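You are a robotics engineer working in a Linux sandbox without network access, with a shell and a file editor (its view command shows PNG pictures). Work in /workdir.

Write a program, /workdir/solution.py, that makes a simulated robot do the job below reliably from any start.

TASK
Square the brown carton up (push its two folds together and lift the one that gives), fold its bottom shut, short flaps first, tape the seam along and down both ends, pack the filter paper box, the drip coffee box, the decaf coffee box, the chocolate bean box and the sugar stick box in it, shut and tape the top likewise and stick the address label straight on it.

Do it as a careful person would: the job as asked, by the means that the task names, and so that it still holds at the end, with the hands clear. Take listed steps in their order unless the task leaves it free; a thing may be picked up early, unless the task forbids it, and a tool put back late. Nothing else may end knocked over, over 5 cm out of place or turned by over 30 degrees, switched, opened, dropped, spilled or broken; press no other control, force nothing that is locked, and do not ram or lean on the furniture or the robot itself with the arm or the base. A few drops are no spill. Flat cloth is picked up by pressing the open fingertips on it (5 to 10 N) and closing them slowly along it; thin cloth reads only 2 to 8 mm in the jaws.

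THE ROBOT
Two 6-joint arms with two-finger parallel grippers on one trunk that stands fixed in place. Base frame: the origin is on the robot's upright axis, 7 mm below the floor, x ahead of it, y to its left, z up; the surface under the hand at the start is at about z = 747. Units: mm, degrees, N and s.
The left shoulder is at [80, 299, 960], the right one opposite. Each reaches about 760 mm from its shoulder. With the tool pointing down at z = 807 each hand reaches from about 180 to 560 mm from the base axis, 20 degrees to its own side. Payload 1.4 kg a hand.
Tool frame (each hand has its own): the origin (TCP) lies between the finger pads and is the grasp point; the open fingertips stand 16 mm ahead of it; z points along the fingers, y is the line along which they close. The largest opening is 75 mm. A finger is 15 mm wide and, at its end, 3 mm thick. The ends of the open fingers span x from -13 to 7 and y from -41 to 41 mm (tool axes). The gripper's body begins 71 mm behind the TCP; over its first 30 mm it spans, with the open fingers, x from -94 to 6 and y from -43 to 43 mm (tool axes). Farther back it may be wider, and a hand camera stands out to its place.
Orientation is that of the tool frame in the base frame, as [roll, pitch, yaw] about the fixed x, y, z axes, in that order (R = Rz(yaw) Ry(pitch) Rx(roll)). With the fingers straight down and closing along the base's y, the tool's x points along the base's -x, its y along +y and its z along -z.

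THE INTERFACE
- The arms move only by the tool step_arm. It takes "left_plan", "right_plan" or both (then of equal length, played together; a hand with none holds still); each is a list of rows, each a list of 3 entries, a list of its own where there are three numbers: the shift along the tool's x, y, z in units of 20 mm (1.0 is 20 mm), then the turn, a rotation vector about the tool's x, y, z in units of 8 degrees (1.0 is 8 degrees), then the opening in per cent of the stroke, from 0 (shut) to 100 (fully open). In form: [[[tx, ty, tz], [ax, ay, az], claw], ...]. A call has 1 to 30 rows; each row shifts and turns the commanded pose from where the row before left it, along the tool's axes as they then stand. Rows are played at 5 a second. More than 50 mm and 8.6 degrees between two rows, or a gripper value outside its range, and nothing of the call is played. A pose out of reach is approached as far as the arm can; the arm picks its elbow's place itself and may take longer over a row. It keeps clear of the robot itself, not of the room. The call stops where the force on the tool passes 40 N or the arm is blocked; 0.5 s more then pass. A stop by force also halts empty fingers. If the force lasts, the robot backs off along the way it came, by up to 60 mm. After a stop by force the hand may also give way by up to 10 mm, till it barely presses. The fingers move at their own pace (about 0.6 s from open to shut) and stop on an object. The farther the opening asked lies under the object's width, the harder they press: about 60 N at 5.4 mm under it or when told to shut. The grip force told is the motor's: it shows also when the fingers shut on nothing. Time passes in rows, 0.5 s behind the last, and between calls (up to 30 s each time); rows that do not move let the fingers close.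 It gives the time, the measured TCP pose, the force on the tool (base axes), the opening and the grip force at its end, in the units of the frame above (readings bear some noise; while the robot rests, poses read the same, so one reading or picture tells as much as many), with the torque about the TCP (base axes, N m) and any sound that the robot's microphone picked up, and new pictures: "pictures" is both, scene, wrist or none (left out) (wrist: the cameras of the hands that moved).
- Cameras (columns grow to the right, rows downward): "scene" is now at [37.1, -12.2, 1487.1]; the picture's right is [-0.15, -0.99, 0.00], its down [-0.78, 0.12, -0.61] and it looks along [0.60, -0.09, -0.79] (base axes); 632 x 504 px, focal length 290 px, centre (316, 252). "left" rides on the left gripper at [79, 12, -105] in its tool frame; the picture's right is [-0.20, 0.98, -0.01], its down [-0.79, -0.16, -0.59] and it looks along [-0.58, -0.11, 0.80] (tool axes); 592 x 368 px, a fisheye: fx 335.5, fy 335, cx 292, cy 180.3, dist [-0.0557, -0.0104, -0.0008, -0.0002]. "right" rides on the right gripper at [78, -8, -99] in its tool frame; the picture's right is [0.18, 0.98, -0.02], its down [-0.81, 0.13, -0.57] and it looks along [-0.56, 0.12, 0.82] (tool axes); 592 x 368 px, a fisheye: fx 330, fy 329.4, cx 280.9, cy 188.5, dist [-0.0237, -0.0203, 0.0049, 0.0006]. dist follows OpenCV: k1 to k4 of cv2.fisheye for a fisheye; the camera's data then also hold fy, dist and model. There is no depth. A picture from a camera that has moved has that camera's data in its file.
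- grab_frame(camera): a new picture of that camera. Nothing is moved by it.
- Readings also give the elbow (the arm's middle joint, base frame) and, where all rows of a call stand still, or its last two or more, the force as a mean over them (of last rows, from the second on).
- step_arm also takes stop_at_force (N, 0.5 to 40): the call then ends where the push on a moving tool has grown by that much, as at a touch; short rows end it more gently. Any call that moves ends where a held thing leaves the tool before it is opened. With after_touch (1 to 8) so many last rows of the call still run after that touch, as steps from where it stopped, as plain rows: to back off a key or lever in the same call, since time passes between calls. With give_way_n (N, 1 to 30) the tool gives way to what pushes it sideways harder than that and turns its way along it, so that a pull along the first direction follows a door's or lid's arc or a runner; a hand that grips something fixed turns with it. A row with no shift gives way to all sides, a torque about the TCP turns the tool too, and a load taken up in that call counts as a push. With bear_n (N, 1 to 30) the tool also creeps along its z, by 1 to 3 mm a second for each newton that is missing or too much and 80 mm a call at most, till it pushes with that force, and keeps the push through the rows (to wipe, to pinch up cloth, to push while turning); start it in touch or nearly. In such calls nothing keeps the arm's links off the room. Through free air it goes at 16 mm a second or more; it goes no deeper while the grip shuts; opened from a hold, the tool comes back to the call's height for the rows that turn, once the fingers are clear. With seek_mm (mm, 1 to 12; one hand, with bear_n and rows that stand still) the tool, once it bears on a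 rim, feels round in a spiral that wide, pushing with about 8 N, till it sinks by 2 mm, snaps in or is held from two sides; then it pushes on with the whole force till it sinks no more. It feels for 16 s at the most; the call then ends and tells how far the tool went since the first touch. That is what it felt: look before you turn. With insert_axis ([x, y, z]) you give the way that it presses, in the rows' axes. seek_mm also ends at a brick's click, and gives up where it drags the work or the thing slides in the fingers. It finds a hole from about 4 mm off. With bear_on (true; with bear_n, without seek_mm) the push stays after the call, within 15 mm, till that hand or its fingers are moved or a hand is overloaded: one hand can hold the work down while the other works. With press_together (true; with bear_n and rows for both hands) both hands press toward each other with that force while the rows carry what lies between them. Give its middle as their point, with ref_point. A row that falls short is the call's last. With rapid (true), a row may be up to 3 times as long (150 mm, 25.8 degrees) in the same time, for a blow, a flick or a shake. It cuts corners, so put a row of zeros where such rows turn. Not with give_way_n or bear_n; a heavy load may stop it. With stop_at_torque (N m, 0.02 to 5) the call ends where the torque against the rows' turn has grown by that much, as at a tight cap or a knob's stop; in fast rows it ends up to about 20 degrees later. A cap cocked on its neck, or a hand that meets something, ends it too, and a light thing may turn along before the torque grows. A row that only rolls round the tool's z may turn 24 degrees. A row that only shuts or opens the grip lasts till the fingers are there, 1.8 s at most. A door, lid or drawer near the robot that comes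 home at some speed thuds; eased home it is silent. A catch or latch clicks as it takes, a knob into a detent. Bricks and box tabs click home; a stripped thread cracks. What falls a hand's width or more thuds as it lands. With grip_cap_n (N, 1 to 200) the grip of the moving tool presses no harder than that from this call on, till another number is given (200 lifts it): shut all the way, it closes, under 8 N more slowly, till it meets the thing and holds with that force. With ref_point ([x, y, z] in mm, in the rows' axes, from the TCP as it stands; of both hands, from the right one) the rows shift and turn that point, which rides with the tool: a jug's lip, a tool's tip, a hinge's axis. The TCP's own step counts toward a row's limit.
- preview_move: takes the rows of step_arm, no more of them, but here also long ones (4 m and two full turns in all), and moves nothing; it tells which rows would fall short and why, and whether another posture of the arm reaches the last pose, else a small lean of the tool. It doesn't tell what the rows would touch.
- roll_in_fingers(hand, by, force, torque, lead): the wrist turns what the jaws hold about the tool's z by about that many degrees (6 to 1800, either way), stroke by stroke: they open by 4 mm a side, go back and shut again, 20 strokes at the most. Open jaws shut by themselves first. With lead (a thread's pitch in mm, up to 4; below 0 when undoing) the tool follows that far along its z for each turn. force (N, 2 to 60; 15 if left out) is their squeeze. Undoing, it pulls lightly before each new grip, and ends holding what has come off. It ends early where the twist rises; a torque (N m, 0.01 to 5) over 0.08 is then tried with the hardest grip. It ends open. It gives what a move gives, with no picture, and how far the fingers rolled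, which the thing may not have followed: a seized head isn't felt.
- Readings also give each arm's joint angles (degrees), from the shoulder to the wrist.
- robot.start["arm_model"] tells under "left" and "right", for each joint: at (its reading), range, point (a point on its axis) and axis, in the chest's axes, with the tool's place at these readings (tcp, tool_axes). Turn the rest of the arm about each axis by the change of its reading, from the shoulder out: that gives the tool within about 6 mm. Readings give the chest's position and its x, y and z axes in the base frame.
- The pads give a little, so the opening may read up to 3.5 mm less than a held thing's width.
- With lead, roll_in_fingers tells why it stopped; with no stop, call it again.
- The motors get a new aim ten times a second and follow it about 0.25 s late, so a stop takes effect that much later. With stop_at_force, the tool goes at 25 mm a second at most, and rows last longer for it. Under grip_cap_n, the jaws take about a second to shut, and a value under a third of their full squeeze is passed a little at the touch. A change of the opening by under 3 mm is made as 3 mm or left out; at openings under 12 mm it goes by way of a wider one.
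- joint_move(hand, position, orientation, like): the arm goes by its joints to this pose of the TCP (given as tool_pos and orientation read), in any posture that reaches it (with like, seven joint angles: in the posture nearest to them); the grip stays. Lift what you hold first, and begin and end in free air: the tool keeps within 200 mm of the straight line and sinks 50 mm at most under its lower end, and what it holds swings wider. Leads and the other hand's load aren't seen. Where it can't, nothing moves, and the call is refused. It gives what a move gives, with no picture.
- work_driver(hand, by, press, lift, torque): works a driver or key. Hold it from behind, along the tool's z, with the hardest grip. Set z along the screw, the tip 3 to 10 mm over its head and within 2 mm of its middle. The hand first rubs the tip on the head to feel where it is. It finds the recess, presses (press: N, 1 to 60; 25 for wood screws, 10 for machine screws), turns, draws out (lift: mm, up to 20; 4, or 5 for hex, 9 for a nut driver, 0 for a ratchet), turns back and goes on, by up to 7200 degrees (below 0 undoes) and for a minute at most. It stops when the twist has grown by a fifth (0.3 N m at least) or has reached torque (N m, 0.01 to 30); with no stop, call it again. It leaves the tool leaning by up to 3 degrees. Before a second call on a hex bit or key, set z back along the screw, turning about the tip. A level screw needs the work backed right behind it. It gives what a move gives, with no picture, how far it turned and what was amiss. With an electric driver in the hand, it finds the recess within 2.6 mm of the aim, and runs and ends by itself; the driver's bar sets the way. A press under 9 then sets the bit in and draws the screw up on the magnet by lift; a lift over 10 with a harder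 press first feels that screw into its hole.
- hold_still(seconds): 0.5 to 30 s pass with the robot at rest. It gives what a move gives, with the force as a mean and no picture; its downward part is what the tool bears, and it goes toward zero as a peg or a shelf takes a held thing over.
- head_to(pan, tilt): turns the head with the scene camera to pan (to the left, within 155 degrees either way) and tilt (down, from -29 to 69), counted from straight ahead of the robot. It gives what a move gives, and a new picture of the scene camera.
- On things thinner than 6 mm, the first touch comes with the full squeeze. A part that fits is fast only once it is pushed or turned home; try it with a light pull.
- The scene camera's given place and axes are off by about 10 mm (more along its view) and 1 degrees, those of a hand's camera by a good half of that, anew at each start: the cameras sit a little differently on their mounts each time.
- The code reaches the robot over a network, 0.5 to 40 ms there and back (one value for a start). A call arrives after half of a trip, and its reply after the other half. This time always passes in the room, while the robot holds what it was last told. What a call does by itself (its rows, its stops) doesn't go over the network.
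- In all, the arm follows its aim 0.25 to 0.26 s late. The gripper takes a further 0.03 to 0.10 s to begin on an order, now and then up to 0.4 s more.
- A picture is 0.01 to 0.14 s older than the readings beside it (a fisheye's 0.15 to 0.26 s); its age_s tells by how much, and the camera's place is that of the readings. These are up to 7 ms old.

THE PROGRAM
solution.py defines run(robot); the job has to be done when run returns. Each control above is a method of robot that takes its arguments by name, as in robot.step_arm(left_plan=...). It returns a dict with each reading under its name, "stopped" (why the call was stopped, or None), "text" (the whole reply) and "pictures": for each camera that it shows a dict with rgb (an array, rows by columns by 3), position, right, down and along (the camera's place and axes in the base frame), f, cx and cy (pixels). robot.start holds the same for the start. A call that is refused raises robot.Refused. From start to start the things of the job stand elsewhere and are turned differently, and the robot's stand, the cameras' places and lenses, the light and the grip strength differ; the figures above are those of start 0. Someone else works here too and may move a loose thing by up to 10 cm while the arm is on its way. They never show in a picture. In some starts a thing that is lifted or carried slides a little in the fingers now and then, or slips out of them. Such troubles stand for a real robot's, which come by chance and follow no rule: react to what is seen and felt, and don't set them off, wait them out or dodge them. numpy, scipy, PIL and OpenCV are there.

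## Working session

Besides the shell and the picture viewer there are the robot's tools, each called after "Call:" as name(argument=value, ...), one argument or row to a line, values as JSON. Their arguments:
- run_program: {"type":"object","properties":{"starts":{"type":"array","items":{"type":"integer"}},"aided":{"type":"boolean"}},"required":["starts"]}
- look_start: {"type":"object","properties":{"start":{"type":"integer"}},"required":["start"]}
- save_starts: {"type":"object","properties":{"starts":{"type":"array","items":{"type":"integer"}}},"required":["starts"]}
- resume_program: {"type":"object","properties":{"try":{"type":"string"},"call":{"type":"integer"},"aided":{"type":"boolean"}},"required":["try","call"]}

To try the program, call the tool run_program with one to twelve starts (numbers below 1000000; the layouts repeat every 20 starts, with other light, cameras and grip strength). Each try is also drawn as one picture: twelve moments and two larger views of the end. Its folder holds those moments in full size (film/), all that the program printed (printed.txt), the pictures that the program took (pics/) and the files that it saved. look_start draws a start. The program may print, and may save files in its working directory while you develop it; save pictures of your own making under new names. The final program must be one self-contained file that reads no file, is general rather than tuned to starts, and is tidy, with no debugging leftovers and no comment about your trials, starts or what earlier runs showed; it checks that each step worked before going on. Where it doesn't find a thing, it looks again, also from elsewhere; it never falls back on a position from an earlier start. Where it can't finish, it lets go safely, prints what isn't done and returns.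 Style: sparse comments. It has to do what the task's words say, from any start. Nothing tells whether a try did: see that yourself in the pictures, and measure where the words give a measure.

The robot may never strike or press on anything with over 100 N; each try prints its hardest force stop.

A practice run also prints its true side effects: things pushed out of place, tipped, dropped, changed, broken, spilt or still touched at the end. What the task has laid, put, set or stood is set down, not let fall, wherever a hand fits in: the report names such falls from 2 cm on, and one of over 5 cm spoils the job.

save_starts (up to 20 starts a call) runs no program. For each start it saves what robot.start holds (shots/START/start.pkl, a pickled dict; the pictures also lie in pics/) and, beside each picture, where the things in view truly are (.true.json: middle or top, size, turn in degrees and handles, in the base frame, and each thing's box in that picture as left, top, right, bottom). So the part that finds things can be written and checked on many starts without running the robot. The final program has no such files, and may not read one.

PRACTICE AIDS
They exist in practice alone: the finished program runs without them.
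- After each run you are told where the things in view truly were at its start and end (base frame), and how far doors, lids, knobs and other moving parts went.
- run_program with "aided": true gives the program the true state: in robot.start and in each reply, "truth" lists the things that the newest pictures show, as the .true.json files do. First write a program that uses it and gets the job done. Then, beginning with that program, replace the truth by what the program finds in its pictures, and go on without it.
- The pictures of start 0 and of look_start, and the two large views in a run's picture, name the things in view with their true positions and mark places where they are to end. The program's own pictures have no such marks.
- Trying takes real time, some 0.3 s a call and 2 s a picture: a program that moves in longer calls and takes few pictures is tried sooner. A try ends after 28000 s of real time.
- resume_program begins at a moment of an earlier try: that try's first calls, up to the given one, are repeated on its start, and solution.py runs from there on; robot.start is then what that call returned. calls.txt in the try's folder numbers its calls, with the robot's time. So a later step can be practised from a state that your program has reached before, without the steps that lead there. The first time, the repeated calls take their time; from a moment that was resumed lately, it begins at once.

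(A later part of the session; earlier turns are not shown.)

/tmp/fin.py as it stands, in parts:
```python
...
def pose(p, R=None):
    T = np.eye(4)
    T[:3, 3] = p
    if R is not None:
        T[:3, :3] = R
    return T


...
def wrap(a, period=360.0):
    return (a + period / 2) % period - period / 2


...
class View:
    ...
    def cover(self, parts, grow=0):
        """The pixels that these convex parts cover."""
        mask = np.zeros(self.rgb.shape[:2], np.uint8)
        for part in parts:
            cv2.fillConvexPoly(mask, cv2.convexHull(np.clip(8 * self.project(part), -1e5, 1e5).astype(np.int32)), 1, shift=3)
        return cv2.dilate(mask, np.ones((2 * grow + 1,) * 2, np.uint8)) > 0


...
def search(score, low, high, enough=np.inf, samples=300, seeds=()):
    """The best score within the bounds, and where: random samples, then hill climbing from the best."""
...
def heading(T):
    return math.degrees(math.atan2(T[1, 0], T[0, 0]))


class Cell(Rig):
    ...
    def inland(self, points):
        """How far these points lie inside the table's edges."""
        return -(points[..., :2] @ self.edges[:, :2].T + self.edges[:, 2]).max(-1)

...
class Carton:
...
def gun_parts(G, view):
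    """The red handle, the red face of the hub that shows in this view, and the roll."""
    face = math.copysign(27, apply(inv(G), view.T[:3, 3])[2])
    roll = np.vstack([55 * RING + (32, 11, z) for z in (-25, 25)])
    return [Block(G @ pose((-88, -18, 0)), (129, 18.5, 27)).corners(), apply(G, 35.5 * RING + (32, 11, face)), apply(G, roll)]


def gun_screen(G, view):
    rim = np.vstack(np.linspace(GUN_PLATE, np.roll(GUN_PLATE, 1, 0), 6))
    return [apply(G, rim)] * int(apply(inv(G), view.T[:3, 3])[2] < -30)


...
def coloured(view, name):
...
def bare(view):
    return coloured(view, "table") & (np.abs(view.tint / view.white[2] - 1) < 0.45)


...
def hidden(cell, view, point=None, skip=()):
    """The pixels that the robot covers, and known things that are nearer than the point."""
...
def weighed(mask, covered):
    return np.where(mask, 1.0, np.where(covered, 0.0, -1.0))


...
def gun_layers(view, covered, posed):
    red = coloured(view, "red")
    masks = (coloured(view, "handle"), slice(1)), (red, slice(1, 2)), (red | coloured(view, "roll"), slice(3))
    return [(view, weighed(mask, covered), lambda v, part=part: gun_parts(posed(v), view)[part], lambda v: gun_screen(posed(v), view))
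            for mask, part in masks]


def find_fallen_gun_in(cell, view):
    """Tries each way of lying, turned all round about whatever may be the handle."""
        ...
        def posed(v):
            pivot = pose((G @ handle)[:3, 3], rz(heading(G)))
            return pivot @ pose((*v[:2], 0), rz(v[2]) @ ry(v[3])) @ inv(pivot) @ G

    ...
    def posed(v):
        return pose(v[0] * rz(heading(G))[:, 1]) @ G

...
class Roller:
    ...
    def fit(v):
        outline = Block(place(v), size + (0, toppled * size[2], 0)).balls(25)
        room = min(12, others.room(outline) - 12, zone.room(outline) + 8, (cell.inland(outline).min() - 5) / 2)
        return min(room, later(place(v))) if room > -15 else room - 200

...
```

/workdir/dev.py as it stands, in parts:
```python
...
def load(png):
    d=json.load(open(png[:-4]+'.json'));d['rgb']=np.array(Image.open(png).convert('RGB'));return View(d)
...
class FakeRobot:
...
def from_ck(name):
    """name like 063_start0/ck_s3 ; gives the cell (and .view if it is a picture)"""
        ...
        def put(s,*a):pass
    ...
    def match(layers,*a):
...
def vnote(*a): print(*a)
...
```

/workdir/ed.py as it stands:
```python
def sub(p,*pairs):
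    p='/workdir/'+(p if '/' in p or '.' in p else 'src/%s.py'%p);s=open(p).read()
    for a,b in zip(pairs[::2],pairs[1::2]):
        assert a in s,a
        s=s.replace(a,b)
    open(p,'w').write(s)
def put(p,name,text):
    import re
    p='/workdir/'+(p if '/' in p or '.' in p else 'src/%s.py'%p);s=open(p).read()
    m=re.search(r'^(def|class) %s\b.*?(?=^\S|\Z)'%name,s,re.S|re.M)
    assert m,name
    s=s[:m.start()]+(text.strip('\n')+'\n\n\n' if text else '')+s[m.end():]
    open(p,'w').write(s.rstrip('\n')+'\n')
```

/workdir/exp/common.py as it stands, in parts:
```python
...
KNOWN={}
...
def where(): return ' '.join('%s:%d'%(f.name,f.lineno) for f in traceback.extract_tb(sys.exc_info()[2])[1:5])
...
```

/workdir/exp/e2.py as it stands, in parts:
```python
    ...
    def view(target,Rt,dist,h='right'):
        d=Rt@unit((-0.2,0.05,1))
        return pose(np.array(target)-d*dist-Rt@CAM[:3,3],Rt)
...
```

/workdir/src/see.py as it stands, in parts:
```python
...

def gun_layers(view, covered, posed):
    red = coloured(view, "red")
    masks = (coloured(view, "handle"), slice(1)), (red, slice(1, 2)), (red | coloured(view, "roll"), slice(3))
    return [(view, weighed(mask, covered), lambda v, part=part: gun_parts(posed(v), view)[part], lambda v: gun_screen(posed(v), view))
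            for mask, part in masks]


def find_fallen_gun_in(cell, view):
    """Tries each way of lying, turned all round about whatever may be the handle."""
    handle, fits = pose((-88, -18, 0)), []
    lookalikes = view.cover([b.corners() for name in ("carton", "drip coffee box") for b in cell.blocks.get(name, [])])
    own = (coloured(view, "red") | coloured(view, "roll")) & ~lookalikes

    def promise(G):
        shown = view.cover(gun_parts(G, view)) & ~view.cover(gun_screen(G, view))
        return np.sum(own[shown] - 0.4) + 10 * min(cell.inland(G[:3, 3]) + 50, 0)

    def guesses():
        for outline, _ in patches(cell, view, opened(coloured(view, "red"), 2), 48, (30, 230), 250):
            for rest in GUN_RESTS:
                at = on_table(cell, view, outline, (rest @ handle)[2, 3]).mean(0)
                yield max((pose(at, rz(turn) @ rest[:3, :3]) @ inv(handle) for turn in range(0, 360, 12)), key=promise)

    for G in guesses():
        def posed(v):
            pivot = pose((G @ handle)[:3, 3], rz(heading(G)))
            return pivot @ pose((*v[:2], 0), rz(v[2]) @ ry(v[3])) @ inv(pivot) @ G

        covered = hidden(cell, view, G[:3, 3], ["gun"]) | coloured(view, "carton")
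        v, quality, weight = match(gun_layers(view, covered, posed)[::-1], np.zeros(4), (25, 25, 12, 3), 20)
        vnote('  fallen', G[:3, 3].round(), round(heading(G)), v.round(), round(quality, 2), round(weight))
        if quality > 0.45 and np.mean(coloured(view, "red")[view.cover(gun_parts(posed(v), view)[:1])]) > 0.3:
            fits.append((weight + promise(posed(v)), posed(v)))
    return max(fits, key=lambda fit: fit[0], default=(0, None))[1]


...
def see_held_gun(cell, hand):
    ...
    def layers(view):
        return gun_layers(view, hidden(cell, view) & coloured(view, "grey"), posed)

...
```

View /workdir/v/a.png

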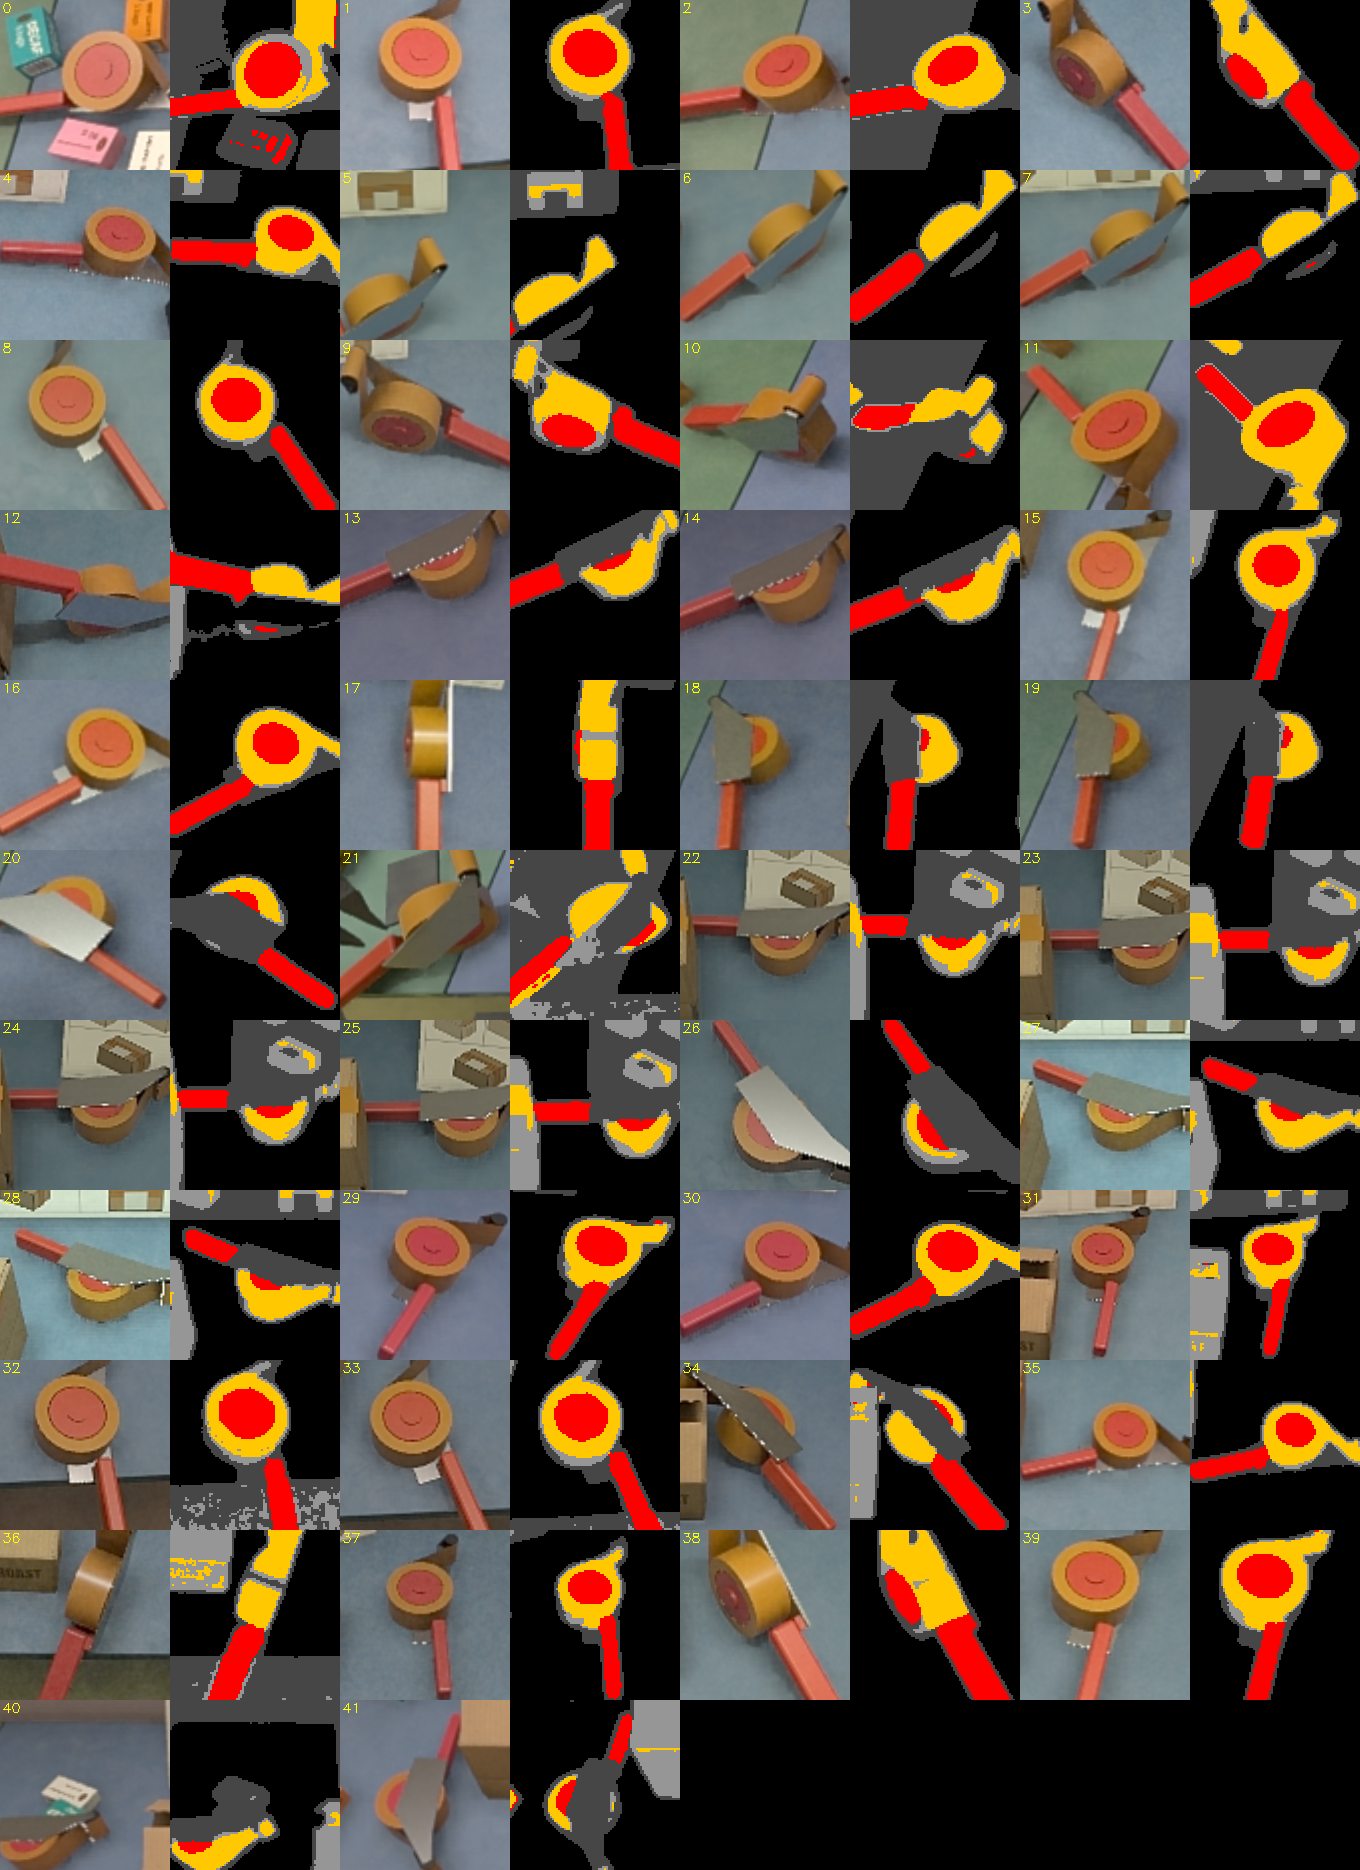

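```bash
cd /workdir && cat > e1.py <<'E'
exec(open('/workdir/ed.py').read())
put('see','gun_layers','''def gun_layers(view, against, posed):
    """Its handle, its hub and all of it, each with the weight of the pixels that are not of that colour."""
    red = coloured(view, "red")
    masks = (coloured(view, "handle"), slice(1)), (red, slice(1, 2)), (red | coloured(view, "roll"), slice(3))
    return [(view, np.where(mask, 1, against), lambda v, part=part: gun_parts(posed(v), view)[part], lambda v: gun_screen(posed(v), view))
            for mask, part in masks]
''')
sub('see','gun_layers(view, hidden(cell, view) & coloured(view, "grey"), posed)','gun_layers(view, weighed(False, hidden(cell, view) & coloured(view, "grey")), posed)',
'''    def promise(G):
        shown = view.cover(gun_parts(G, view)) & ~view.cover(gun_screen(G, view))
        return np.sum(own[shown] - 0.4) + 10 * min(cell.inland(G[:3, 3]) + 50, 0)
''','''    def shown(G):
        return own[view.cover(gun_parts(G, view)) & ~view.cover(gun_screen(G, view))]

    def promise(G):
        return np.sum(shown(G) - 0.4) + 10 * min(cell.inland(G[:3, 3]) + 50, 0)
''','''        v, quality, weight = match(gun_layers(view, covered, posed)[::-1], np.zeros(4), (25, 25, 12, 3), 20)
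        vnote('  fallen', G[:3, 3].round(), round(heading(G)), v.round(), round(quality, 2), round(weight))
        if quality > 0.45 and np.mean(coloured(view, "red")[view.cover(gun_parts(posed(v), view)[:1])]) > 0.3:
''','''        against = weighed(False, covered) * np.where(bare(view), 1, 0.6)
        v, quality, weight = match(gun_layers(view, against, posed)[::-1], np.zeros(4), (25, 25, 12, 3), 20)
        grip = coloured(view, "red")[view.cover(gun_parts(posed(v), view)[:1])]
        vnote('  fallen', posed(v), quality, weight, promise(posed(v)), *(part.sum() / (part.size + 1) for part in (grip, shown(posed(v)))))
        if quality > 0.4 and all(part.sum() > 0.3 * part.size for part in (grip, shown(posed(v)))):
''')
E
python3 e1.py; cat > evf2.py <<'E'
exec(open('dev.py').read());from_ck('')
import multiprocessing
C=json.load(open('cal/guncases.json'))
C=[(r,a+os.path.exists(f"runs/{r}/ck_v{a+1}.pkl"),p,yaw) for r,a,b,p,yaw,t in C]+[('085_start346',n,[427,311,758],-176) for n in (341,342,344,350,353,359)]
def one(a):
    global vnote
    i,(r,a,p,yaw)=a;c=from_ck(f"{r}/ck_v{a}");L=[];vnote=lambda *a:L.append(a);G=find_fallen_gun_in(c,c.view)
    p=np.array(p);ok=lambda G:np.linalg.norm((G[:3,3]-p)[:2])<45 and abs(wrap(heading(G)-yaw,360))<25
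    f=lambda l:'q%2d g%2d s%2d w%4d%+4d'%(100*l[2],100*l[5],100*l[6],l[3],l[4]) if l else '-'
    best=lambda L:max(L,key=lambda l:l[3]+l[4],default=None)
    bad=[l for l in L if not ok(l[1]) and l[2]>0.3 and min(l[5:])>0.2]
    far=[l for l in bad if np.linalg.norm((l[1][:3,3]-p)[:2])>90]
    return '%2d %s %s | %s | %s'%(i,'none' if G is None else 'ok  ' if ok(G) else 'BAD ',f(best([l for l in L if ok(l[1])])),f(best(bad)),f(best(far)))
for r in multiprocessing.Pool(2).map(one,enumerate(C)): print(r)
E
python3 evf2.py
```

```text
 0 ok   q84 g68 s61 w2218+470 | q89 g28 s52 w1289+216 | q88 g57 s52 w1156+165
 1 ok   q86 g94 s82 w2454+891 | q74 g75 s76 w 832+490 | -
 2 ok   q93 g92 s86 w2479+963 | q87 g73 s84 w1077+568 | q43 g62 s64 w 975+410
 3 ok   q93 g95 s86 w2058+802 | q64 g78 s72 w1107+527 | q82 g60 s77 w 600+341
 4 ok   q93 g91 s84 w1800+679 | q88 g65 s83 w 840+436 | -
 5 BAD  - | q78 g96 s77 w1166+451 | q78 g96 s77 w1166+451
 6 ok   q80 g94 s80 w1198+489 | q46 g79 s65 w 717+306 | -
 7 ok   q78 g94 s79 w1027+419 | q40 g79 s62 w 543+244 | -
 8 ok   q87 g84 s79 w2150+770 | q70 g66 s73 w 624+421 | -
 9 ok   q91 g92 s83 w2085+787 | q75 g68 s76 w1448+693 | -
10 ok   q73 g67 s70 w 885+354 | q38 g52 s52 w 460+167 | -
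11 ok   q94 g78 s91 w2533+1109 | q94 g77 s92 w1578+851 | q94 g77 s92 w1578+851
12 ok   q79 g90 s59 w1436+264 | q76 g97 s63 w1096+262 | q61 g63 s50 w 806+116
13 BAD  q47 g81 s61 w 620+206 | q87 g76 s81 w1279+512 | -
14 ok   q93 g79 s86 w1394+575 | q35 g45 s56 w 332+219 | q35 g45 s56 w 332+219
15 ok   q91 g90 s85 w2079+827 | q82 g56 s83 w 681+464 | q49 g54 s52 w 487+119
16 ok   q92 g90 s86 w2184+867 | q93 g72 s89 w1100+559 | -
17 ok   q91 g97 s83 w1547+618 | q92 g41 s85 w 911+523 | q92 g41 s85 w 911+523
18 ok   q95 g89 s89 w1104+471 | q34 g74 s49 w 517+106 | -
19 ok   q93 g89 s86 w1066+441 | q53 g28 s60 w 277+132 | -
20 ok   q71 g86 s74 w 889+333 | - | -
21 ok   q85 g59 s75 w1353+477 | q66 g42 s57 w1121+314 | q48 g25 s23 w 162-1143
22 ok   q85 g52 s60 w 796+184 | q47 g21 s39 w 385  -3 | q64 g44 s21 w 604-261
23 ok   q83 g54 s59 w 776+179 | q41 g26 s34 w 344 -57 | -
24 ok   q84 g53 s60 w 786+186 | q40 g24 s37 w 348 -22 | q57 g44 s20 w 508-278
25 ok   q84 g61 s64 w 820+219 | q33 g25 s40 w 301  +7 | -
26 ok   q63 g66 s58 w 689+176 | - | -
27 ok   q90 g61 s81 w 884+374 | - | -
28 ok   q94 g61 s85 w 899+404 | q35 g38 s52 w 203 +90 | -
29 ok   q86 g93 s82 w1835+706 | q93 g36 s91 w 929+509 | -
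30 ok   q86 g88 s82 w2001+749 | q85 g39 s82 w1079+571 | -
31 ok   q90 g95 s82 w1251+487 | q95 g42 s90 w 610+334 | q61 g68 s65 w 391+150
32 ok   q86 g80 s78 w2528+882 | q62 g59 s64 w1006+398 | -
33 ok   q89 g91 s80 w2481+879 | q55 g61 s66 w 876+495 | -
34 ok   q79 g97 s79 w1078+382 | - | -
35 ok   q93 g88 s85 w1502+584 | q91 g67 s86 w 716+371 | q47 g42 s20 w 362-174
36 ok   q88 g97 s82 w1579+600 | q75 g91 s76 w1303+498 | -
37 ok   q91 g93 s76 w1442+479 | q92 g78 s86 w 791+336 | -
38 ok   q91 g98 s87 w2871+1116 | q59 g86 s71 w1351+707 | q54 g34 s73 w 961+714
39 ok   q90 g96 s85 w2567+1002 | q91 g58 s89 w1069+618 | -
40 BAD  - | q86 g46 s78 w 626+277 | q86 g46 s78 w 626+277
41 ok   q50 g51 s52 w 392 +83 | q33 g23 s37 w 203 -17 | q45 g49 s21 w 194-117
42 ok   q47 g46 s56 w 344+103 | - | -
43 ok   q46 g47 s56 w 343+103 | - | -
44 ok   q48 g45 s56 w 281 +82 | q97 g63 s95 w 153-1156 | q97 g63 s95 w 153-1156
45 ok   q46 g45 s56 w 340+101 | - | -
46 ok   q48 g45 s55 w 282 +81 | q98 g63 s94 w 153-1150 | q98 g63 s94 w 153-1150
47 ok   q48 g46 s55 w 281 +83 | q97 g64 s94 w 152-1151 | q97 g64 s94 w 152-1151
```

```bash
cd /workdir && cat > e1.py <<'E'
exec(open('/workdir/ed.py').read())
sub('see','if quality > 0.4 and all(part.sum()','if quality > 0.35 and all(part.sum()','handle, fits = pose((-88, -18, 0)), []','handle, fits = pose((-88, -18, 0)), [(0, None)]',
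'''            fits.append((weight + promise(posed(v)), posed(v)))
    return max(fits, key=lambda fit: fit[0], default=(0, None))[1]''','''            fits.append((weight + promise(posed(v)), posed(v)))
    return max(fits, key=lambda fit: fit[0])[1]''')
E
python3 e1.py; python3 evf2.py | grep -v " ok "; for s in 343 349; do echo == $s; W=180 ./lg 085 $s | grep -A9 "^TROUBLE" | grep -v "^carton@" | head -32; done
```

```text
 5 BAD  - | q78 g96 s77 w1166+451 | q78 g96 s77 w1166+451
13 BAD  q47 g81 s61 w 620+206 | q87 g76 s81 w1279+512 | -
40 BAD  - | q86 g46 s78 w 626+277 | q86 g46 s78 w 626+277
== 343
TROUBLE stopped in row 5 (right hand): the held thing left the tool tape_seam:2783 take_gun:1985 pick_gun:1938 go:381
 gun [475 -182 776] -5 [0 0 1] right 15 0
 gun hover [0 1 0]
 gun [473 -187 775] -5 [0 0 1] right 15 0
 gun hover [-2 -2 0]
 held [5.1 -4.4 1.3 -2.5 -0.5 -1.9] 0.9
 held [1.6 -3.4 -0.7 -2.2 3.5 -2.3] 0.98
steady 48 85-4 [5 -38.6 -14.5 65.2 31.7 14.8]
== 349
TROUBLE stopped in row 1 (left hand): the held thing left the tool make_room:2744 clear_boxes:2443 shift_box:2363
shift sugar left 0 12 [2 6 0 2] [402 542 -38]
 hover [0 1] 1 1.0
 sugar [-1 -2 -1] 0
 sugar [-1 -1 -1] 0
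shift chocolate left 0 12 [0 45 -1 -3] [260 397 -75]
 hover [-1 2] -1 1.0
 choco [-2 1 -2] 1
 choco [-2 -3 -1] 1
left []
--
TROUBLE the tape gun's roller has lost its way on the carton tape_seam:2786 run_tape:2184 lay:2082 lead:2068
 tight 29 persist:2834 free_hands:2808 take_stock:2802
 tight 29 free_hands:2811 rest:850 travel:840
 !call 777 heard: snap
 held [1.5 -0.4 -0.3 -0.2 2.4 0.6] 1.0
 held [3.6 -2 -3.9 -3.8 0.3 -2.5] 0.97
moved t=1476 l[472 233 839] e[0 -1 -2] F[-1 6 0] o0 r[458 -21 840] e[0 2 -1] F[1 -10 -1] o0 btf=90 bw=89 ftf=90 ltf=90 rtf=90 
 gun [488 -207 776] 0 [0 0 1] right 15 0
```

```bash
cd /workdir && cat tl | head -20; ./tl 085 349 9 | head -60; echo; echo ==358; W=150 ./lg 085 358 | grep "^STEP\|^TROUBLE" | cut -c1-150 | grep -B1 TROUBLE
```

```text
#!/bin/bash
# tl run start step : compact tape log (last line per stop)
T=1 W=120 ./lg $1 $2 $3 $3 | python3 -c "
import sys,re
o=[];k=None
for l in sys.stdin:
    w=l.split()
    if l.startswith('> '):
        key=(w[1],w[2],w[13]);s='%s,%s%s:%s %s %s f%s r%s'%(w[1],w[2],'*' if w[13]!='0' else '',w[3],w[4],w[5],w[11],w[15])
        if key==k: n+=1;o[-1]=s+' x%d'%n
        else: o.append(s);n=1
        k=key
    elif 'snap' in l: o.append('SNAP');k=None
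    elif 'TROUBLE' in l: o.append(l[8:40].strip()+'\n');k=None
print('|'.join(o))"
-134,-52:1 4 1 f0 r12|-126,-52*:0 5 2 f6 r13 x2|SNAP|-126,-33*:0 3 1 f6 r14|-126,-12*:0 2 1 f6 r15|-128,-5:-1 3 5 f0 r0|-126,20:2 3 3 f0 r0|-84,20:2 3 1 f0 r0|-94,12*:3 1 1 f2 r1 x2|-72,12*:-7 -1 0 f2 r2 x3|-50,12*:-2 1 0 f2 r3|-45,12*:4 2 0 f2 r4|-15,12*:7 1 -1 f2 r5|20,12*:5 0 -1 f1 r6|35,12*:5 0 -1 f0 r7|70,12*:6 -1 0 f-1 r8|105,12*:3 -1 0 f0 r9|97,20:6 -2 -1 f0 r9 x2|102,20:3 -1 -5 f0 r9|132,16:3 1 -4 f0 r9|132,-13:2 0 -3 f0 r9 x2|126,-14*:1 -1 -5 f-7 r9 x2|126,-35*:0 0 6 f-6 r9|126,-56*:0 0 5 f-6 r9|132,-11:1 4 -1 f0 r9|126,-11*:-34 -8 18 f-22 r11 x3|the tape gun's roller has lost i
|SNAP|-134,-52:0 3 -2 f0 r11 x4|-126,-52*:1 1 -2 f7 r12 x2|-126,-33*:0 -1 -2 f8 r12|-126,-12*:0 0 -1 f8 r12|-132,-55:5 -3 -4 f0 r12|-126,-55*:1 0 -2 f9 r12 x2|SNAP|-126,-33*:0 -2 -4 f10 r13|-126,-12*:0 -2 -3 f10 r14|-128,-5:1 3 5 f0 r0|-126,20:1 2 4 f0 r0|-82,20:0 1 1 f0 r0|-92,12*:3 1 -1 f0 r1|-72,12*:-9 -1 0 f-1 r2 x3|-50,12*:-4 -1 0 f-1 r3|-45,12*:1 -1 0 f-1 r4|-15,12*:2 -2 -1 f-1 r5|20,12*:-3 -6 -2 f-2 r6|35,12*:-4 -8 0 f-3 r6|70,12*:-6 -9 0 f-4 r6|107,12*:-2 -7 0 f-3 r6 x3|SNAP|107,12*:1 -3 0 f-3 r6|SNAP|20,18:4 4 -1 f0 r7 x3|20,12*:0 0 0 f-4 r8 x2|70,12*:-7 -5 0 f-4 r10 x3|107,12*:6 1 0 f-3 r11 x4|97,20:9 2 0 f0 r11|102,20:5 2 2 f0 r11|132,16:3 0 1 f0 r11 x2|132,-14:2 -1 4 f0 r11|126,-15*:0 -1 -3 f-7 r11 x2|126,-35*:0 1 2 f-7 r11|126,-56*:0 1 4 f-7 r11|SNAP|132,-12:1 4 -1 f0 r12|126,-12*:-1 2 -2 f-9 r13 x2|126,-35*:0 2 2 f-10 r14 x3|126,-56*:0 1 -1 f-10 r15|132,-48:1 -1 -8 f0 r15|SNAP

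==358
STEP 1 make room call 55 t 72 17:06 cpu 10
TROUBLE the sugar is not where it was make_room:2744 clear_boxes:2443 shift_box:2362
--
STEP 5 tape the bottom call 240 t 445 17:15 cpu 77
TROUBLE the tape does not take on the carton tape_seam:2786 run_tape:2175 start_tape:2154 lay:2087
--
STEP 9 tape the top call 748 t 1331 17:35 cpu 162
TROUBLE the tape does not take on the carton tape_seam:2786 run_tape:2175 start_tape:2154 lay:2087
```

```bash
cd /workdir && ./tl 085 358 5 | cut -c1-1500; echo; ./tl 085 358 9 | cut -c1-1500; W=200 ./lg 085 358 5 5 | grep "held\|steady\|carton@" | head; T=1 W=170 ./lg 085 349 9 9 | grep -B14 -m1 TROUBLE; W=200 ./lg 085 349 9 9 | grep "held\|steady\|carton@\|wall" | head -12
```

```text
-134,-52:0 2 2 f0 r0|-126,-52*:0 2 3 f6 r0 x2|-126,-33*:0 0 3 f7 r0|-126,-12*:0 0 2 f7 r0|-132,-55:2 1 3 f0 r0|-126,-55*:0 3 4 f9 r0 x2|-126,-33*:0 -2 -2 f9 r1|-126,-12*:0 -2 -3 f9 r1|-132,-58:2 -1 -2 f0 r1|-126,-58*:1 0 0 f11 r1 x2|-126,-33*:0 -4 -3 f12 r1|-126,-12*:0 -4 -3 f12 r1|-132,-61:2 0 0 f0 r1|-126,-61*:2 0 1 f14 r1 x2|-126,-33*:0 -4 -4 f16 r1|-126,-12*:0 -3 -5 f16 r1|SNAP|the tape does not take on the ca
|-134,-52:2 2 1 f0 r1|-126,-52*:1 2 3 f7 r1 x2|-126,-33*:0 0 2 f8 r2|-126,-12*:0 -1 2 f8 r3|-128,-5:-1 3 7 f0 r0|-126,20:1 3 6 f0 r0 x2|-83,20:1 -2 -3 f0 r0|-93,12*:4 -2 -1 f0 r1|-72,12*:-9 0 0 f-2 r2 x2|-50,12*:-6 1 0 f-2 r3|-45,12*:2 1 0 f-2 r4|-15,12*:0 1 -1 f-2 r5|20,12*:4 1 -1 f-3 r6|35,12*:2 0 0 f-4 r7|70,12*:1 -1 0 f-4 r8|106,12*:1 -2 0 f-4 r9|97,20:7 -1 4 f0 r9|102,20:7 1 -1 f0 r9|132,16:4 -2 0 f0 r9 x2|132,-14:2 -2 -1 f0 r9|126,-15*:0 1 -2 f-6 r10 x2|126,-35*:0 2 5 f-6 r11|126,-56*:0 2 5 f-6 r12 x2|132,-48:3 2 0 f0 r12|SNAP

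-134,-52:1 4 2 f0 r12 x2|-126,-52*:0 3 3 f7 r13 x2|-126,-33*:0 -1 0 f7 r13|-126,-12*:0 -1 0 f7 r13|-132,-55:1 0 -3 f0 r13|-126,-55*:0 0 -1 f9 r13 x2|SNAP|-126,-33*:0 -2 -1 f9 r14|-126,-12*:0 -2 -2 f9 r14|SNAP|-132,-58:0 0 -1 f0 r14|-126,-58*:2 1 0 f10 r14 x2|-126,-33*:0 -2 -2 f12 r14|-126,-12*:0 -2 -1 f12 r14|-132,-61:1 -1 -2 f0 r14|-126,-61*:2 0 0 f13 r14 x2|-126,-33*:0 -1 -2 f15 r14|-126,-12*:0 -2 -2 f15 r14|the tape does not take on the ca
|-134,-52:-1 2 -2 f0 r14|-126,-52*:1 2 -1 f7 r15 x2|SNAP|-126,-33*:0 3 2 f8 r16|-126,-12*:0 3 1 f8 r17|-128,-5:-4 6 5 f0 r0|-126,20:-1 3 3 f0 r0 x2|-83,20:-1 -1 -3 f0 r0|-93,12*:2 0 -2 f0 r1|-72,12*:-4 1 0 f-2 r2 x3|-50,12*:0 1 0 f-2 r3|-45,12*:6 2 0 f-2 r4|-15,12*:9 1 -1 f-2 r5|20,12*:3 -1 -1 f-3 r6|35,12*:4 -1 -1 f-4 r7|70,12*:7 -1 0 f-5 r8|106,12*:6 -3 0 f-5 r9 x2|97,20:9 1 2 f0 r9|102,20:4 -2 1 f0 r9|132,16:4 -2 3 f0 r9|132,-14:3 -2 3 f0 r9|126,-15*:0 -1 0 f-4 r10 x2|126,-35*:0 0 6 f-4 r11|126,-56*:0 0 5 f-3 r12|132,-48:1 3 4 f0 r12|SNAP
carton@241 1 [458 107] 10 off [-4 5] 1 shear 0 [90 55] err [-3 -2] -1
carton@256 1 [482 98] -1 off [3 -7] 2 shear 0 [90 55] err [-3 -1] 1
 held [0.6 -2.3 -2.1 0.1 -1.8 -1.6] 0.93
 held [2.1 -0.4 4 -2.2 0.2 -3.3] 0.99
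steady 45 85-4 [5.6 -26.2 -38.2 41.5 36.7 15]
held t=535 l[489 268 1078] e[0 -1 1] F[-1 1 -4] o22 r[474 41 915] e[-12 -5 -9] F[0 1 20] o48 C[406 104 859] y-93 t90 bbf=90 bw=88 fbf=91 lbf=99 rbf=101 
 held [0.1 -1.5 -0.4 -3.5 2.8 0.9] 1.0
 held [6.7 -5.8 -4.9 -1.8 0.2 -4.4] 0.87
carton@343 1 [482 86] -5 off [1 -12] -4 shear 0 [90 90] err [0 -2] -2
carton@358 1 [480 101] 3 off [1 -4] 6 shear 0 [90 90] err [-2 2] 1
> 97 20 16 0 8 d 1.1 -0.6 0.0 f 0 p 0 r 9
> 97 20 6 -2 -1 d 0.1 -0.0 -1.0 f 0 p 0 r 9
> 102 20 3 -1 -5 d 0.1 -0.0 -1.0 f 0 p 0 r 9
> 132 16 3 1 -4 d 0.1 -0.0 -1.0 f 0 p 0 r 9
> 132 -13 3 1 -6 d 0.1 -0.0 -1.0 f 0 p 0 r 9
> 132 -13 2 0 -3 d -0.2 -0.0 -0.6 f 0 p 0 r 9
> 126 -14 -7 -6 -8 d -0.2 -0.0 -0.6 f 0 p -4.5 r 9
> 126 -14 1 -1 -5 d -0.2 0.6 0.0 f -7 p -4.5 r 9
> 126 -35 0 0 6 d -0.2 0.6 0.0 f -6 p -4.5 r 9
> 126 -56 0 0 5 d -0.2 0.6 0.0 f -6 p -4.5 r 9
> 132 -11 1 4 -1 d -0.2 0.6 0.0 f 0 p 0 r 9
> 126 -11 -7 1 2 d -0.2 0.6 0.0 f 0 p -5.6 r 10
> 126 -11 -14 1 18 d -0.2 0.6 0.0 f -7 p -5.6 r 11
> 126 -11 -34 -8 18 d -0.2 0.5 -1.2 f -22 p -5.6 r 11
TROUBLE the tape gun's roller has lost its way on the carton tape_seam:2786 run_tape:2184 lay:2082 lead:2068
carton@689 3 [460 112] 5 off [-2 2] 1 shear 0 [59 55] err [-3 2] -1
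carton@704 3 [483 99] -1 off [4 -5] 2 shear 0 [59 55] err [-3 0] -1
 held [1 -1.6 4.4 -4.2 -2.3 -1.1] 0.97
 held [0.5 -0.1 1.3 -3.1 1.5 -2.9] 0.98
steady 45 85-6 [5.1 -37.7 -39.1 39 35.8 13.5]
held t=1329 l[494 270 1015] e[2 0 0] F[-1 1 -4] o22 r[480 47 857] e[-7 -1 -7] F[0 0 21] o48 C[563 102 798] y-91 t90 btf=90 bw=89 ftf=90 ltf=90 rtf=90 
 held [1.5 -0.4 -0.3 -0.2 2.4 0.6] 1.0
 held [3.6 -2 -3.9 -3.8 0.3 -2.5] 0.97
carton@807 3 [477 96] 4 off [-7 -4] 5 shear 0 [90 90] err [-1 1] 0
carton@822 3 [480 103] -2 off [1 -2] 1 shear 0 [90 90] err [2 8] -6
 held [-1.1 -0.3 3.8 -4.6 -2.1 -1.4] 0.98
 held [2.7 -0.4 0.7 -3.4 1.9 -2.8] 0.98
```

```bash
cd /workdir && cat evs.py; python3 - <<'E'
exec(open('dev.py').read())
c=from_ck('085_start358/ck_v343');print(KNOWN['red tape gun']);print([k for k in KNOWN])
E
```

```text
# true sideways offset of the roller from the seam at the first wall
exec(open('dev.py').read());from_ck('');rows=[]
for d in sorted(sum([glob.glob(f'runs/{r}_*') for r in sys.argv[1:]],[])):
  r=d[5:];L=[];cur=None
  for l in open(d+'/log.txt'):
    w=l.split()
    if l.startswith('held t='): m=re.search(r'C\[(\d+) +(\d+) +\d+\] y(\S+)',l);cur=dict(C=m and list(map(float,m.groups())),y=[],p=set(),q=set(),r=0);L.append(cur)
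    if cur and l.startswith('> ') and w[13] not in('0','0.0') and int(w[1])<-48:
        cur['y'].append(int(w[4]));cur['p' if int(w[2])<0 else 'q'].add(w[13])
        if len(cur['p'])==1 and int(w[2])<0: cur['r']=int(w[15])
    if l.startswith('> -15'): cur=None
  V=[]
  for n in sorted(int(f.split('_v')[1][:-4]) for f in glob.glob(f'runs/{r}/ck_v*.pkl')):
    c=from_ck(f'{r}/ck_v{n}');v=c.view
    if c.holding['left']!='gun' or c.aim('left')[1,3]<150 or v.camera!='scene' or c.arms['right'].width!=70: continue
    G=chain('left',v.hands['left'][0])[-1]@inv(c.gun_grip);t=KNOWN['red tape gun']
    V.append((apply(inv(G),vec(*t['centre']))[2],-2.44*(t['tilt']-math.degrees(math.acos(G[2,2]))),c.carton))
  if len(V)!=len(L): continue
  for (dz,dt,k),l in zip(V,L):
    if not l['C'] or not l['y']: continue
    yaw=wrap(l['C'][2]+90,180);p=vec(*l['C'][:2],0)-rz(yaw)@ry(90*k.turns+90)@vec(77,3,0)
    dc=apply(inv(pose(p,rz(yaw)))@k.place,vec(0,100,0))[0]
    rows.append((dz+dt+dc+np.mean(l['y']),dz,dt,dc,np.mean(l['y']),'%s%d%d%d'%(' B T'[k.turns],l['r'],len(l['p']),len(l['q']))))
rows.sort();print(*['%d:%s'%(round(r[0]),r[5]) for r in rows]);A=np.array([r[:5] for r in rows]);print(A.mean(0),A.std(0))
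{'name': 'red tape gun', 'centre': [358.0, -251.0, 762.0], 'size': [307.0, 125.0, 58.0], 'yaw': 24.0, 'tilt': 0, 'foot_top_z': [733.0, 791.0], 'handles': [[280.0, -305.0, 762.0]]}
['filter paper box', 'brown carton inside', 'drip coffee box', 'decaf coffee box', 'chocolate bean box', 'sugar stick box', 'address label', 'brown carton back bottom flap', 'brown carton back wall', 'brown carton front bottom flap', 'brown carton left bottom flap', 'brown carton back top flap', 'brown carton left wall', 'red tape gun', 'brown carton front top flap', 'brown carton left top flap', 'label feeder', 'roast sample tin', 'slate coaster', 'riser knob', 'size sign', 'riser post', 'brown carton', 'carton leaflet', 'brown carton right wall', 'brown carton right bottom flap', 'brown carton right top flap']
```

```bash
cd /workdir && cat > evt.py <<'E'
# per tape run: tries at first wall / lid / last wall against skew and carton yaw
import sys,glob,re,collections,numpy as np
R=[]
for d in sorted(sum([glob.glob(f'runs/{r}_*') for r in sys.argv[1:]],[])):
  cur=None;held=None
  for l in open(d+'/log.txt'):
    w=l.split()
    if l.startswith('carton@'): m=re.search(r'(\d) \[.*?\] (\S+)',l);turns,yaw=int(m[1]),float(m[2])
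    if l.strip().startswith('held ['): held=list(map(float,re.search(r'\[(.*?)\]',l)[1].split()))
    if l.startswith('steady'): m=re.match(r'(\d\d)(-?\d)',w[2]);cur=dict(s=d[5:8]+'/'+d[14:],t=turns,lean=int(m[1]),skew=int(m[2]),yaw=yaw,a=set(),b=set(),c=set(),held=held,y0=None,y1=None,r=None,r0=None,r1=None);R.append(cur)
    if cur and l.startswith(('held t=','wall t=')):
        m=re.search(r'\] y(\S+)',l)
        if m: cur['y0' if l[0]=='h' else 'y1']=(float(m[1])+180)%180-90-cur['yaw']
    if cur and l.startswith('> '):
        k='b' if int(w[2])>0 else 'a' if int(w[1])<0 else 'c'
        if w[13] not in('0','0.0'):
            cur[k].add(w[13])
            if len(cur[k])==1 and k!='b':
                key='r0' if k=='a' else 'r1';cur[key]=(cur[key] or 0)+int(w[15])-cur['r']
        cur['r']=int(w[15])
for k,n in (('a','first wall'),('b','lid'),('c','last wall')): print(n,sorted(collections.Counter(len(r[k]) for r in R if r[k]).items()))
print('first wall: yaw err+held rx : rips');print(*['%+d%+d:%d'%(r['y0'],round(r['held'][3]),r['r0']) for r in sorted((r for r in R if r['y0'] is not None and r['r0'] is not None),key=lambda r:r['y0'])])
print('last wall: skew-yaw err : rips');print(*['%+d(%d):%d'%(r['skew']-r['y1'],r['skew'],r['r1']) for r in sorted((r for r in R if r['y1'] is not None and r['r1'] is not None),key=lambda r:r['skew']-r['y1'])])
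E
python3 evt.py 083 084 085
```

```text
first wall [(1, 57), (2, 3), (3, 1), (4, 48)]
lid [(1, 57), (2, 2)]
last wall [(1, 50), (2, 8)]
first wall: yaw err+held rx : rips
-2-3:2 -2-2:0 -1+0:2 -1-1:2 -1-2:1 -1-2:2 -1-2:2 -1-2:3 -1-2:2 -1-1:2 -1-2:2 -1-1:2 -1-2:2 -1-3:2 -1-3:2 -1-2:2 -1-3:0 -1-2:2 -1-4:2 -1-3:2 -1-2:2 -1-2:2 -1-2:2 +0-3:2 +0-2:3 +0-2:3 +0+0:3 +0+0:3 +0-2:3 +0-2:3 +0-3:2 +0-2:3 +0-2:3 +0-3:3 +0-2:3 +0-2:3 +0-2:3 +0-1:3 +0-2:3 +0-1:3 +0-1:2 +0-1:3 +0-2:2 +0-2:2 +0-2:3 +0-3:2 +0-3:3 +0+0:4 +0-2:2 +0-2:3 +0-2:2 +0-2:3 +0-2:3 +0-2:3 +0-3:1 +0-3:2 +0-3:3 +0-2:2 +0-2:2 +0-3:3 +0-3:3 +0-3:2 +0-2:3 +1-3:3 +1-3:3 +1-1:3 +1+0:3 +1-3:3 +1-3:3 +1-1:2 +1-2:3 +1-1:3 +1+0:2 +1-2:3 +1-2:3 +1-2:3 +1-2:3 +1-1:3 +1-1:3 +1-1:3 +1-1:3 +1-2:3 +1-1:3 +1-2:3 +1-3:3 +1+0:3 +1-2:3 +1-2:3 +1-3:3 +1-2:3 +1-2:3 +1-2:2 +1-3:3 +1-2:3 +1-2:3 +1-2:3 +1+0:3 +1-2:3 +1-2:3 +1-2:3 +1-2:5 +1-1:3 +1-2:3 +2-2:2 +2-1:4 +2-2:2 +2-2:1
last wall: skew-yaw err : rips
-9(-6):3 -8(-6):0 -7(-6):3 -7(-6):3 -7(-6):3 -7(-6):3 -7(-6):3 -7(-6):3 -7(-6):3 -6(-6):3 -6(-6):3 -6(-6):3 -6(-4):0 -6(-6):3 -6(-6):0 -5(-4):0 -5(-4):3 -5(-6):3 -5(-4):4 -5(-4):0 -5(-6):3 -5(-6):3 -5(-4):3 -4(-4):3 -4(-4):4 -4(-4):3 -4(-4):3 -4(-4):3 -4(-4):3 -4(-4):3 -4(-4):1 -4(-4):3 -3(-4):3 -3(-2):3 -3(-4):3 -3(-4):3 -3(-2):3 -3(-4):3 -3(-4):3 -3(-4):3 -3(-4):3 -3(-4):3 -3(-2):2 -3(-4):4 -3(-4):3 -3(-4):3 -3(-2):3 -2(-2):3 -2(-2):3 -2(-2):3 -2(-2):3 -1(0):3 -1(-2):3 -1(0):3 -1(0):3
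```

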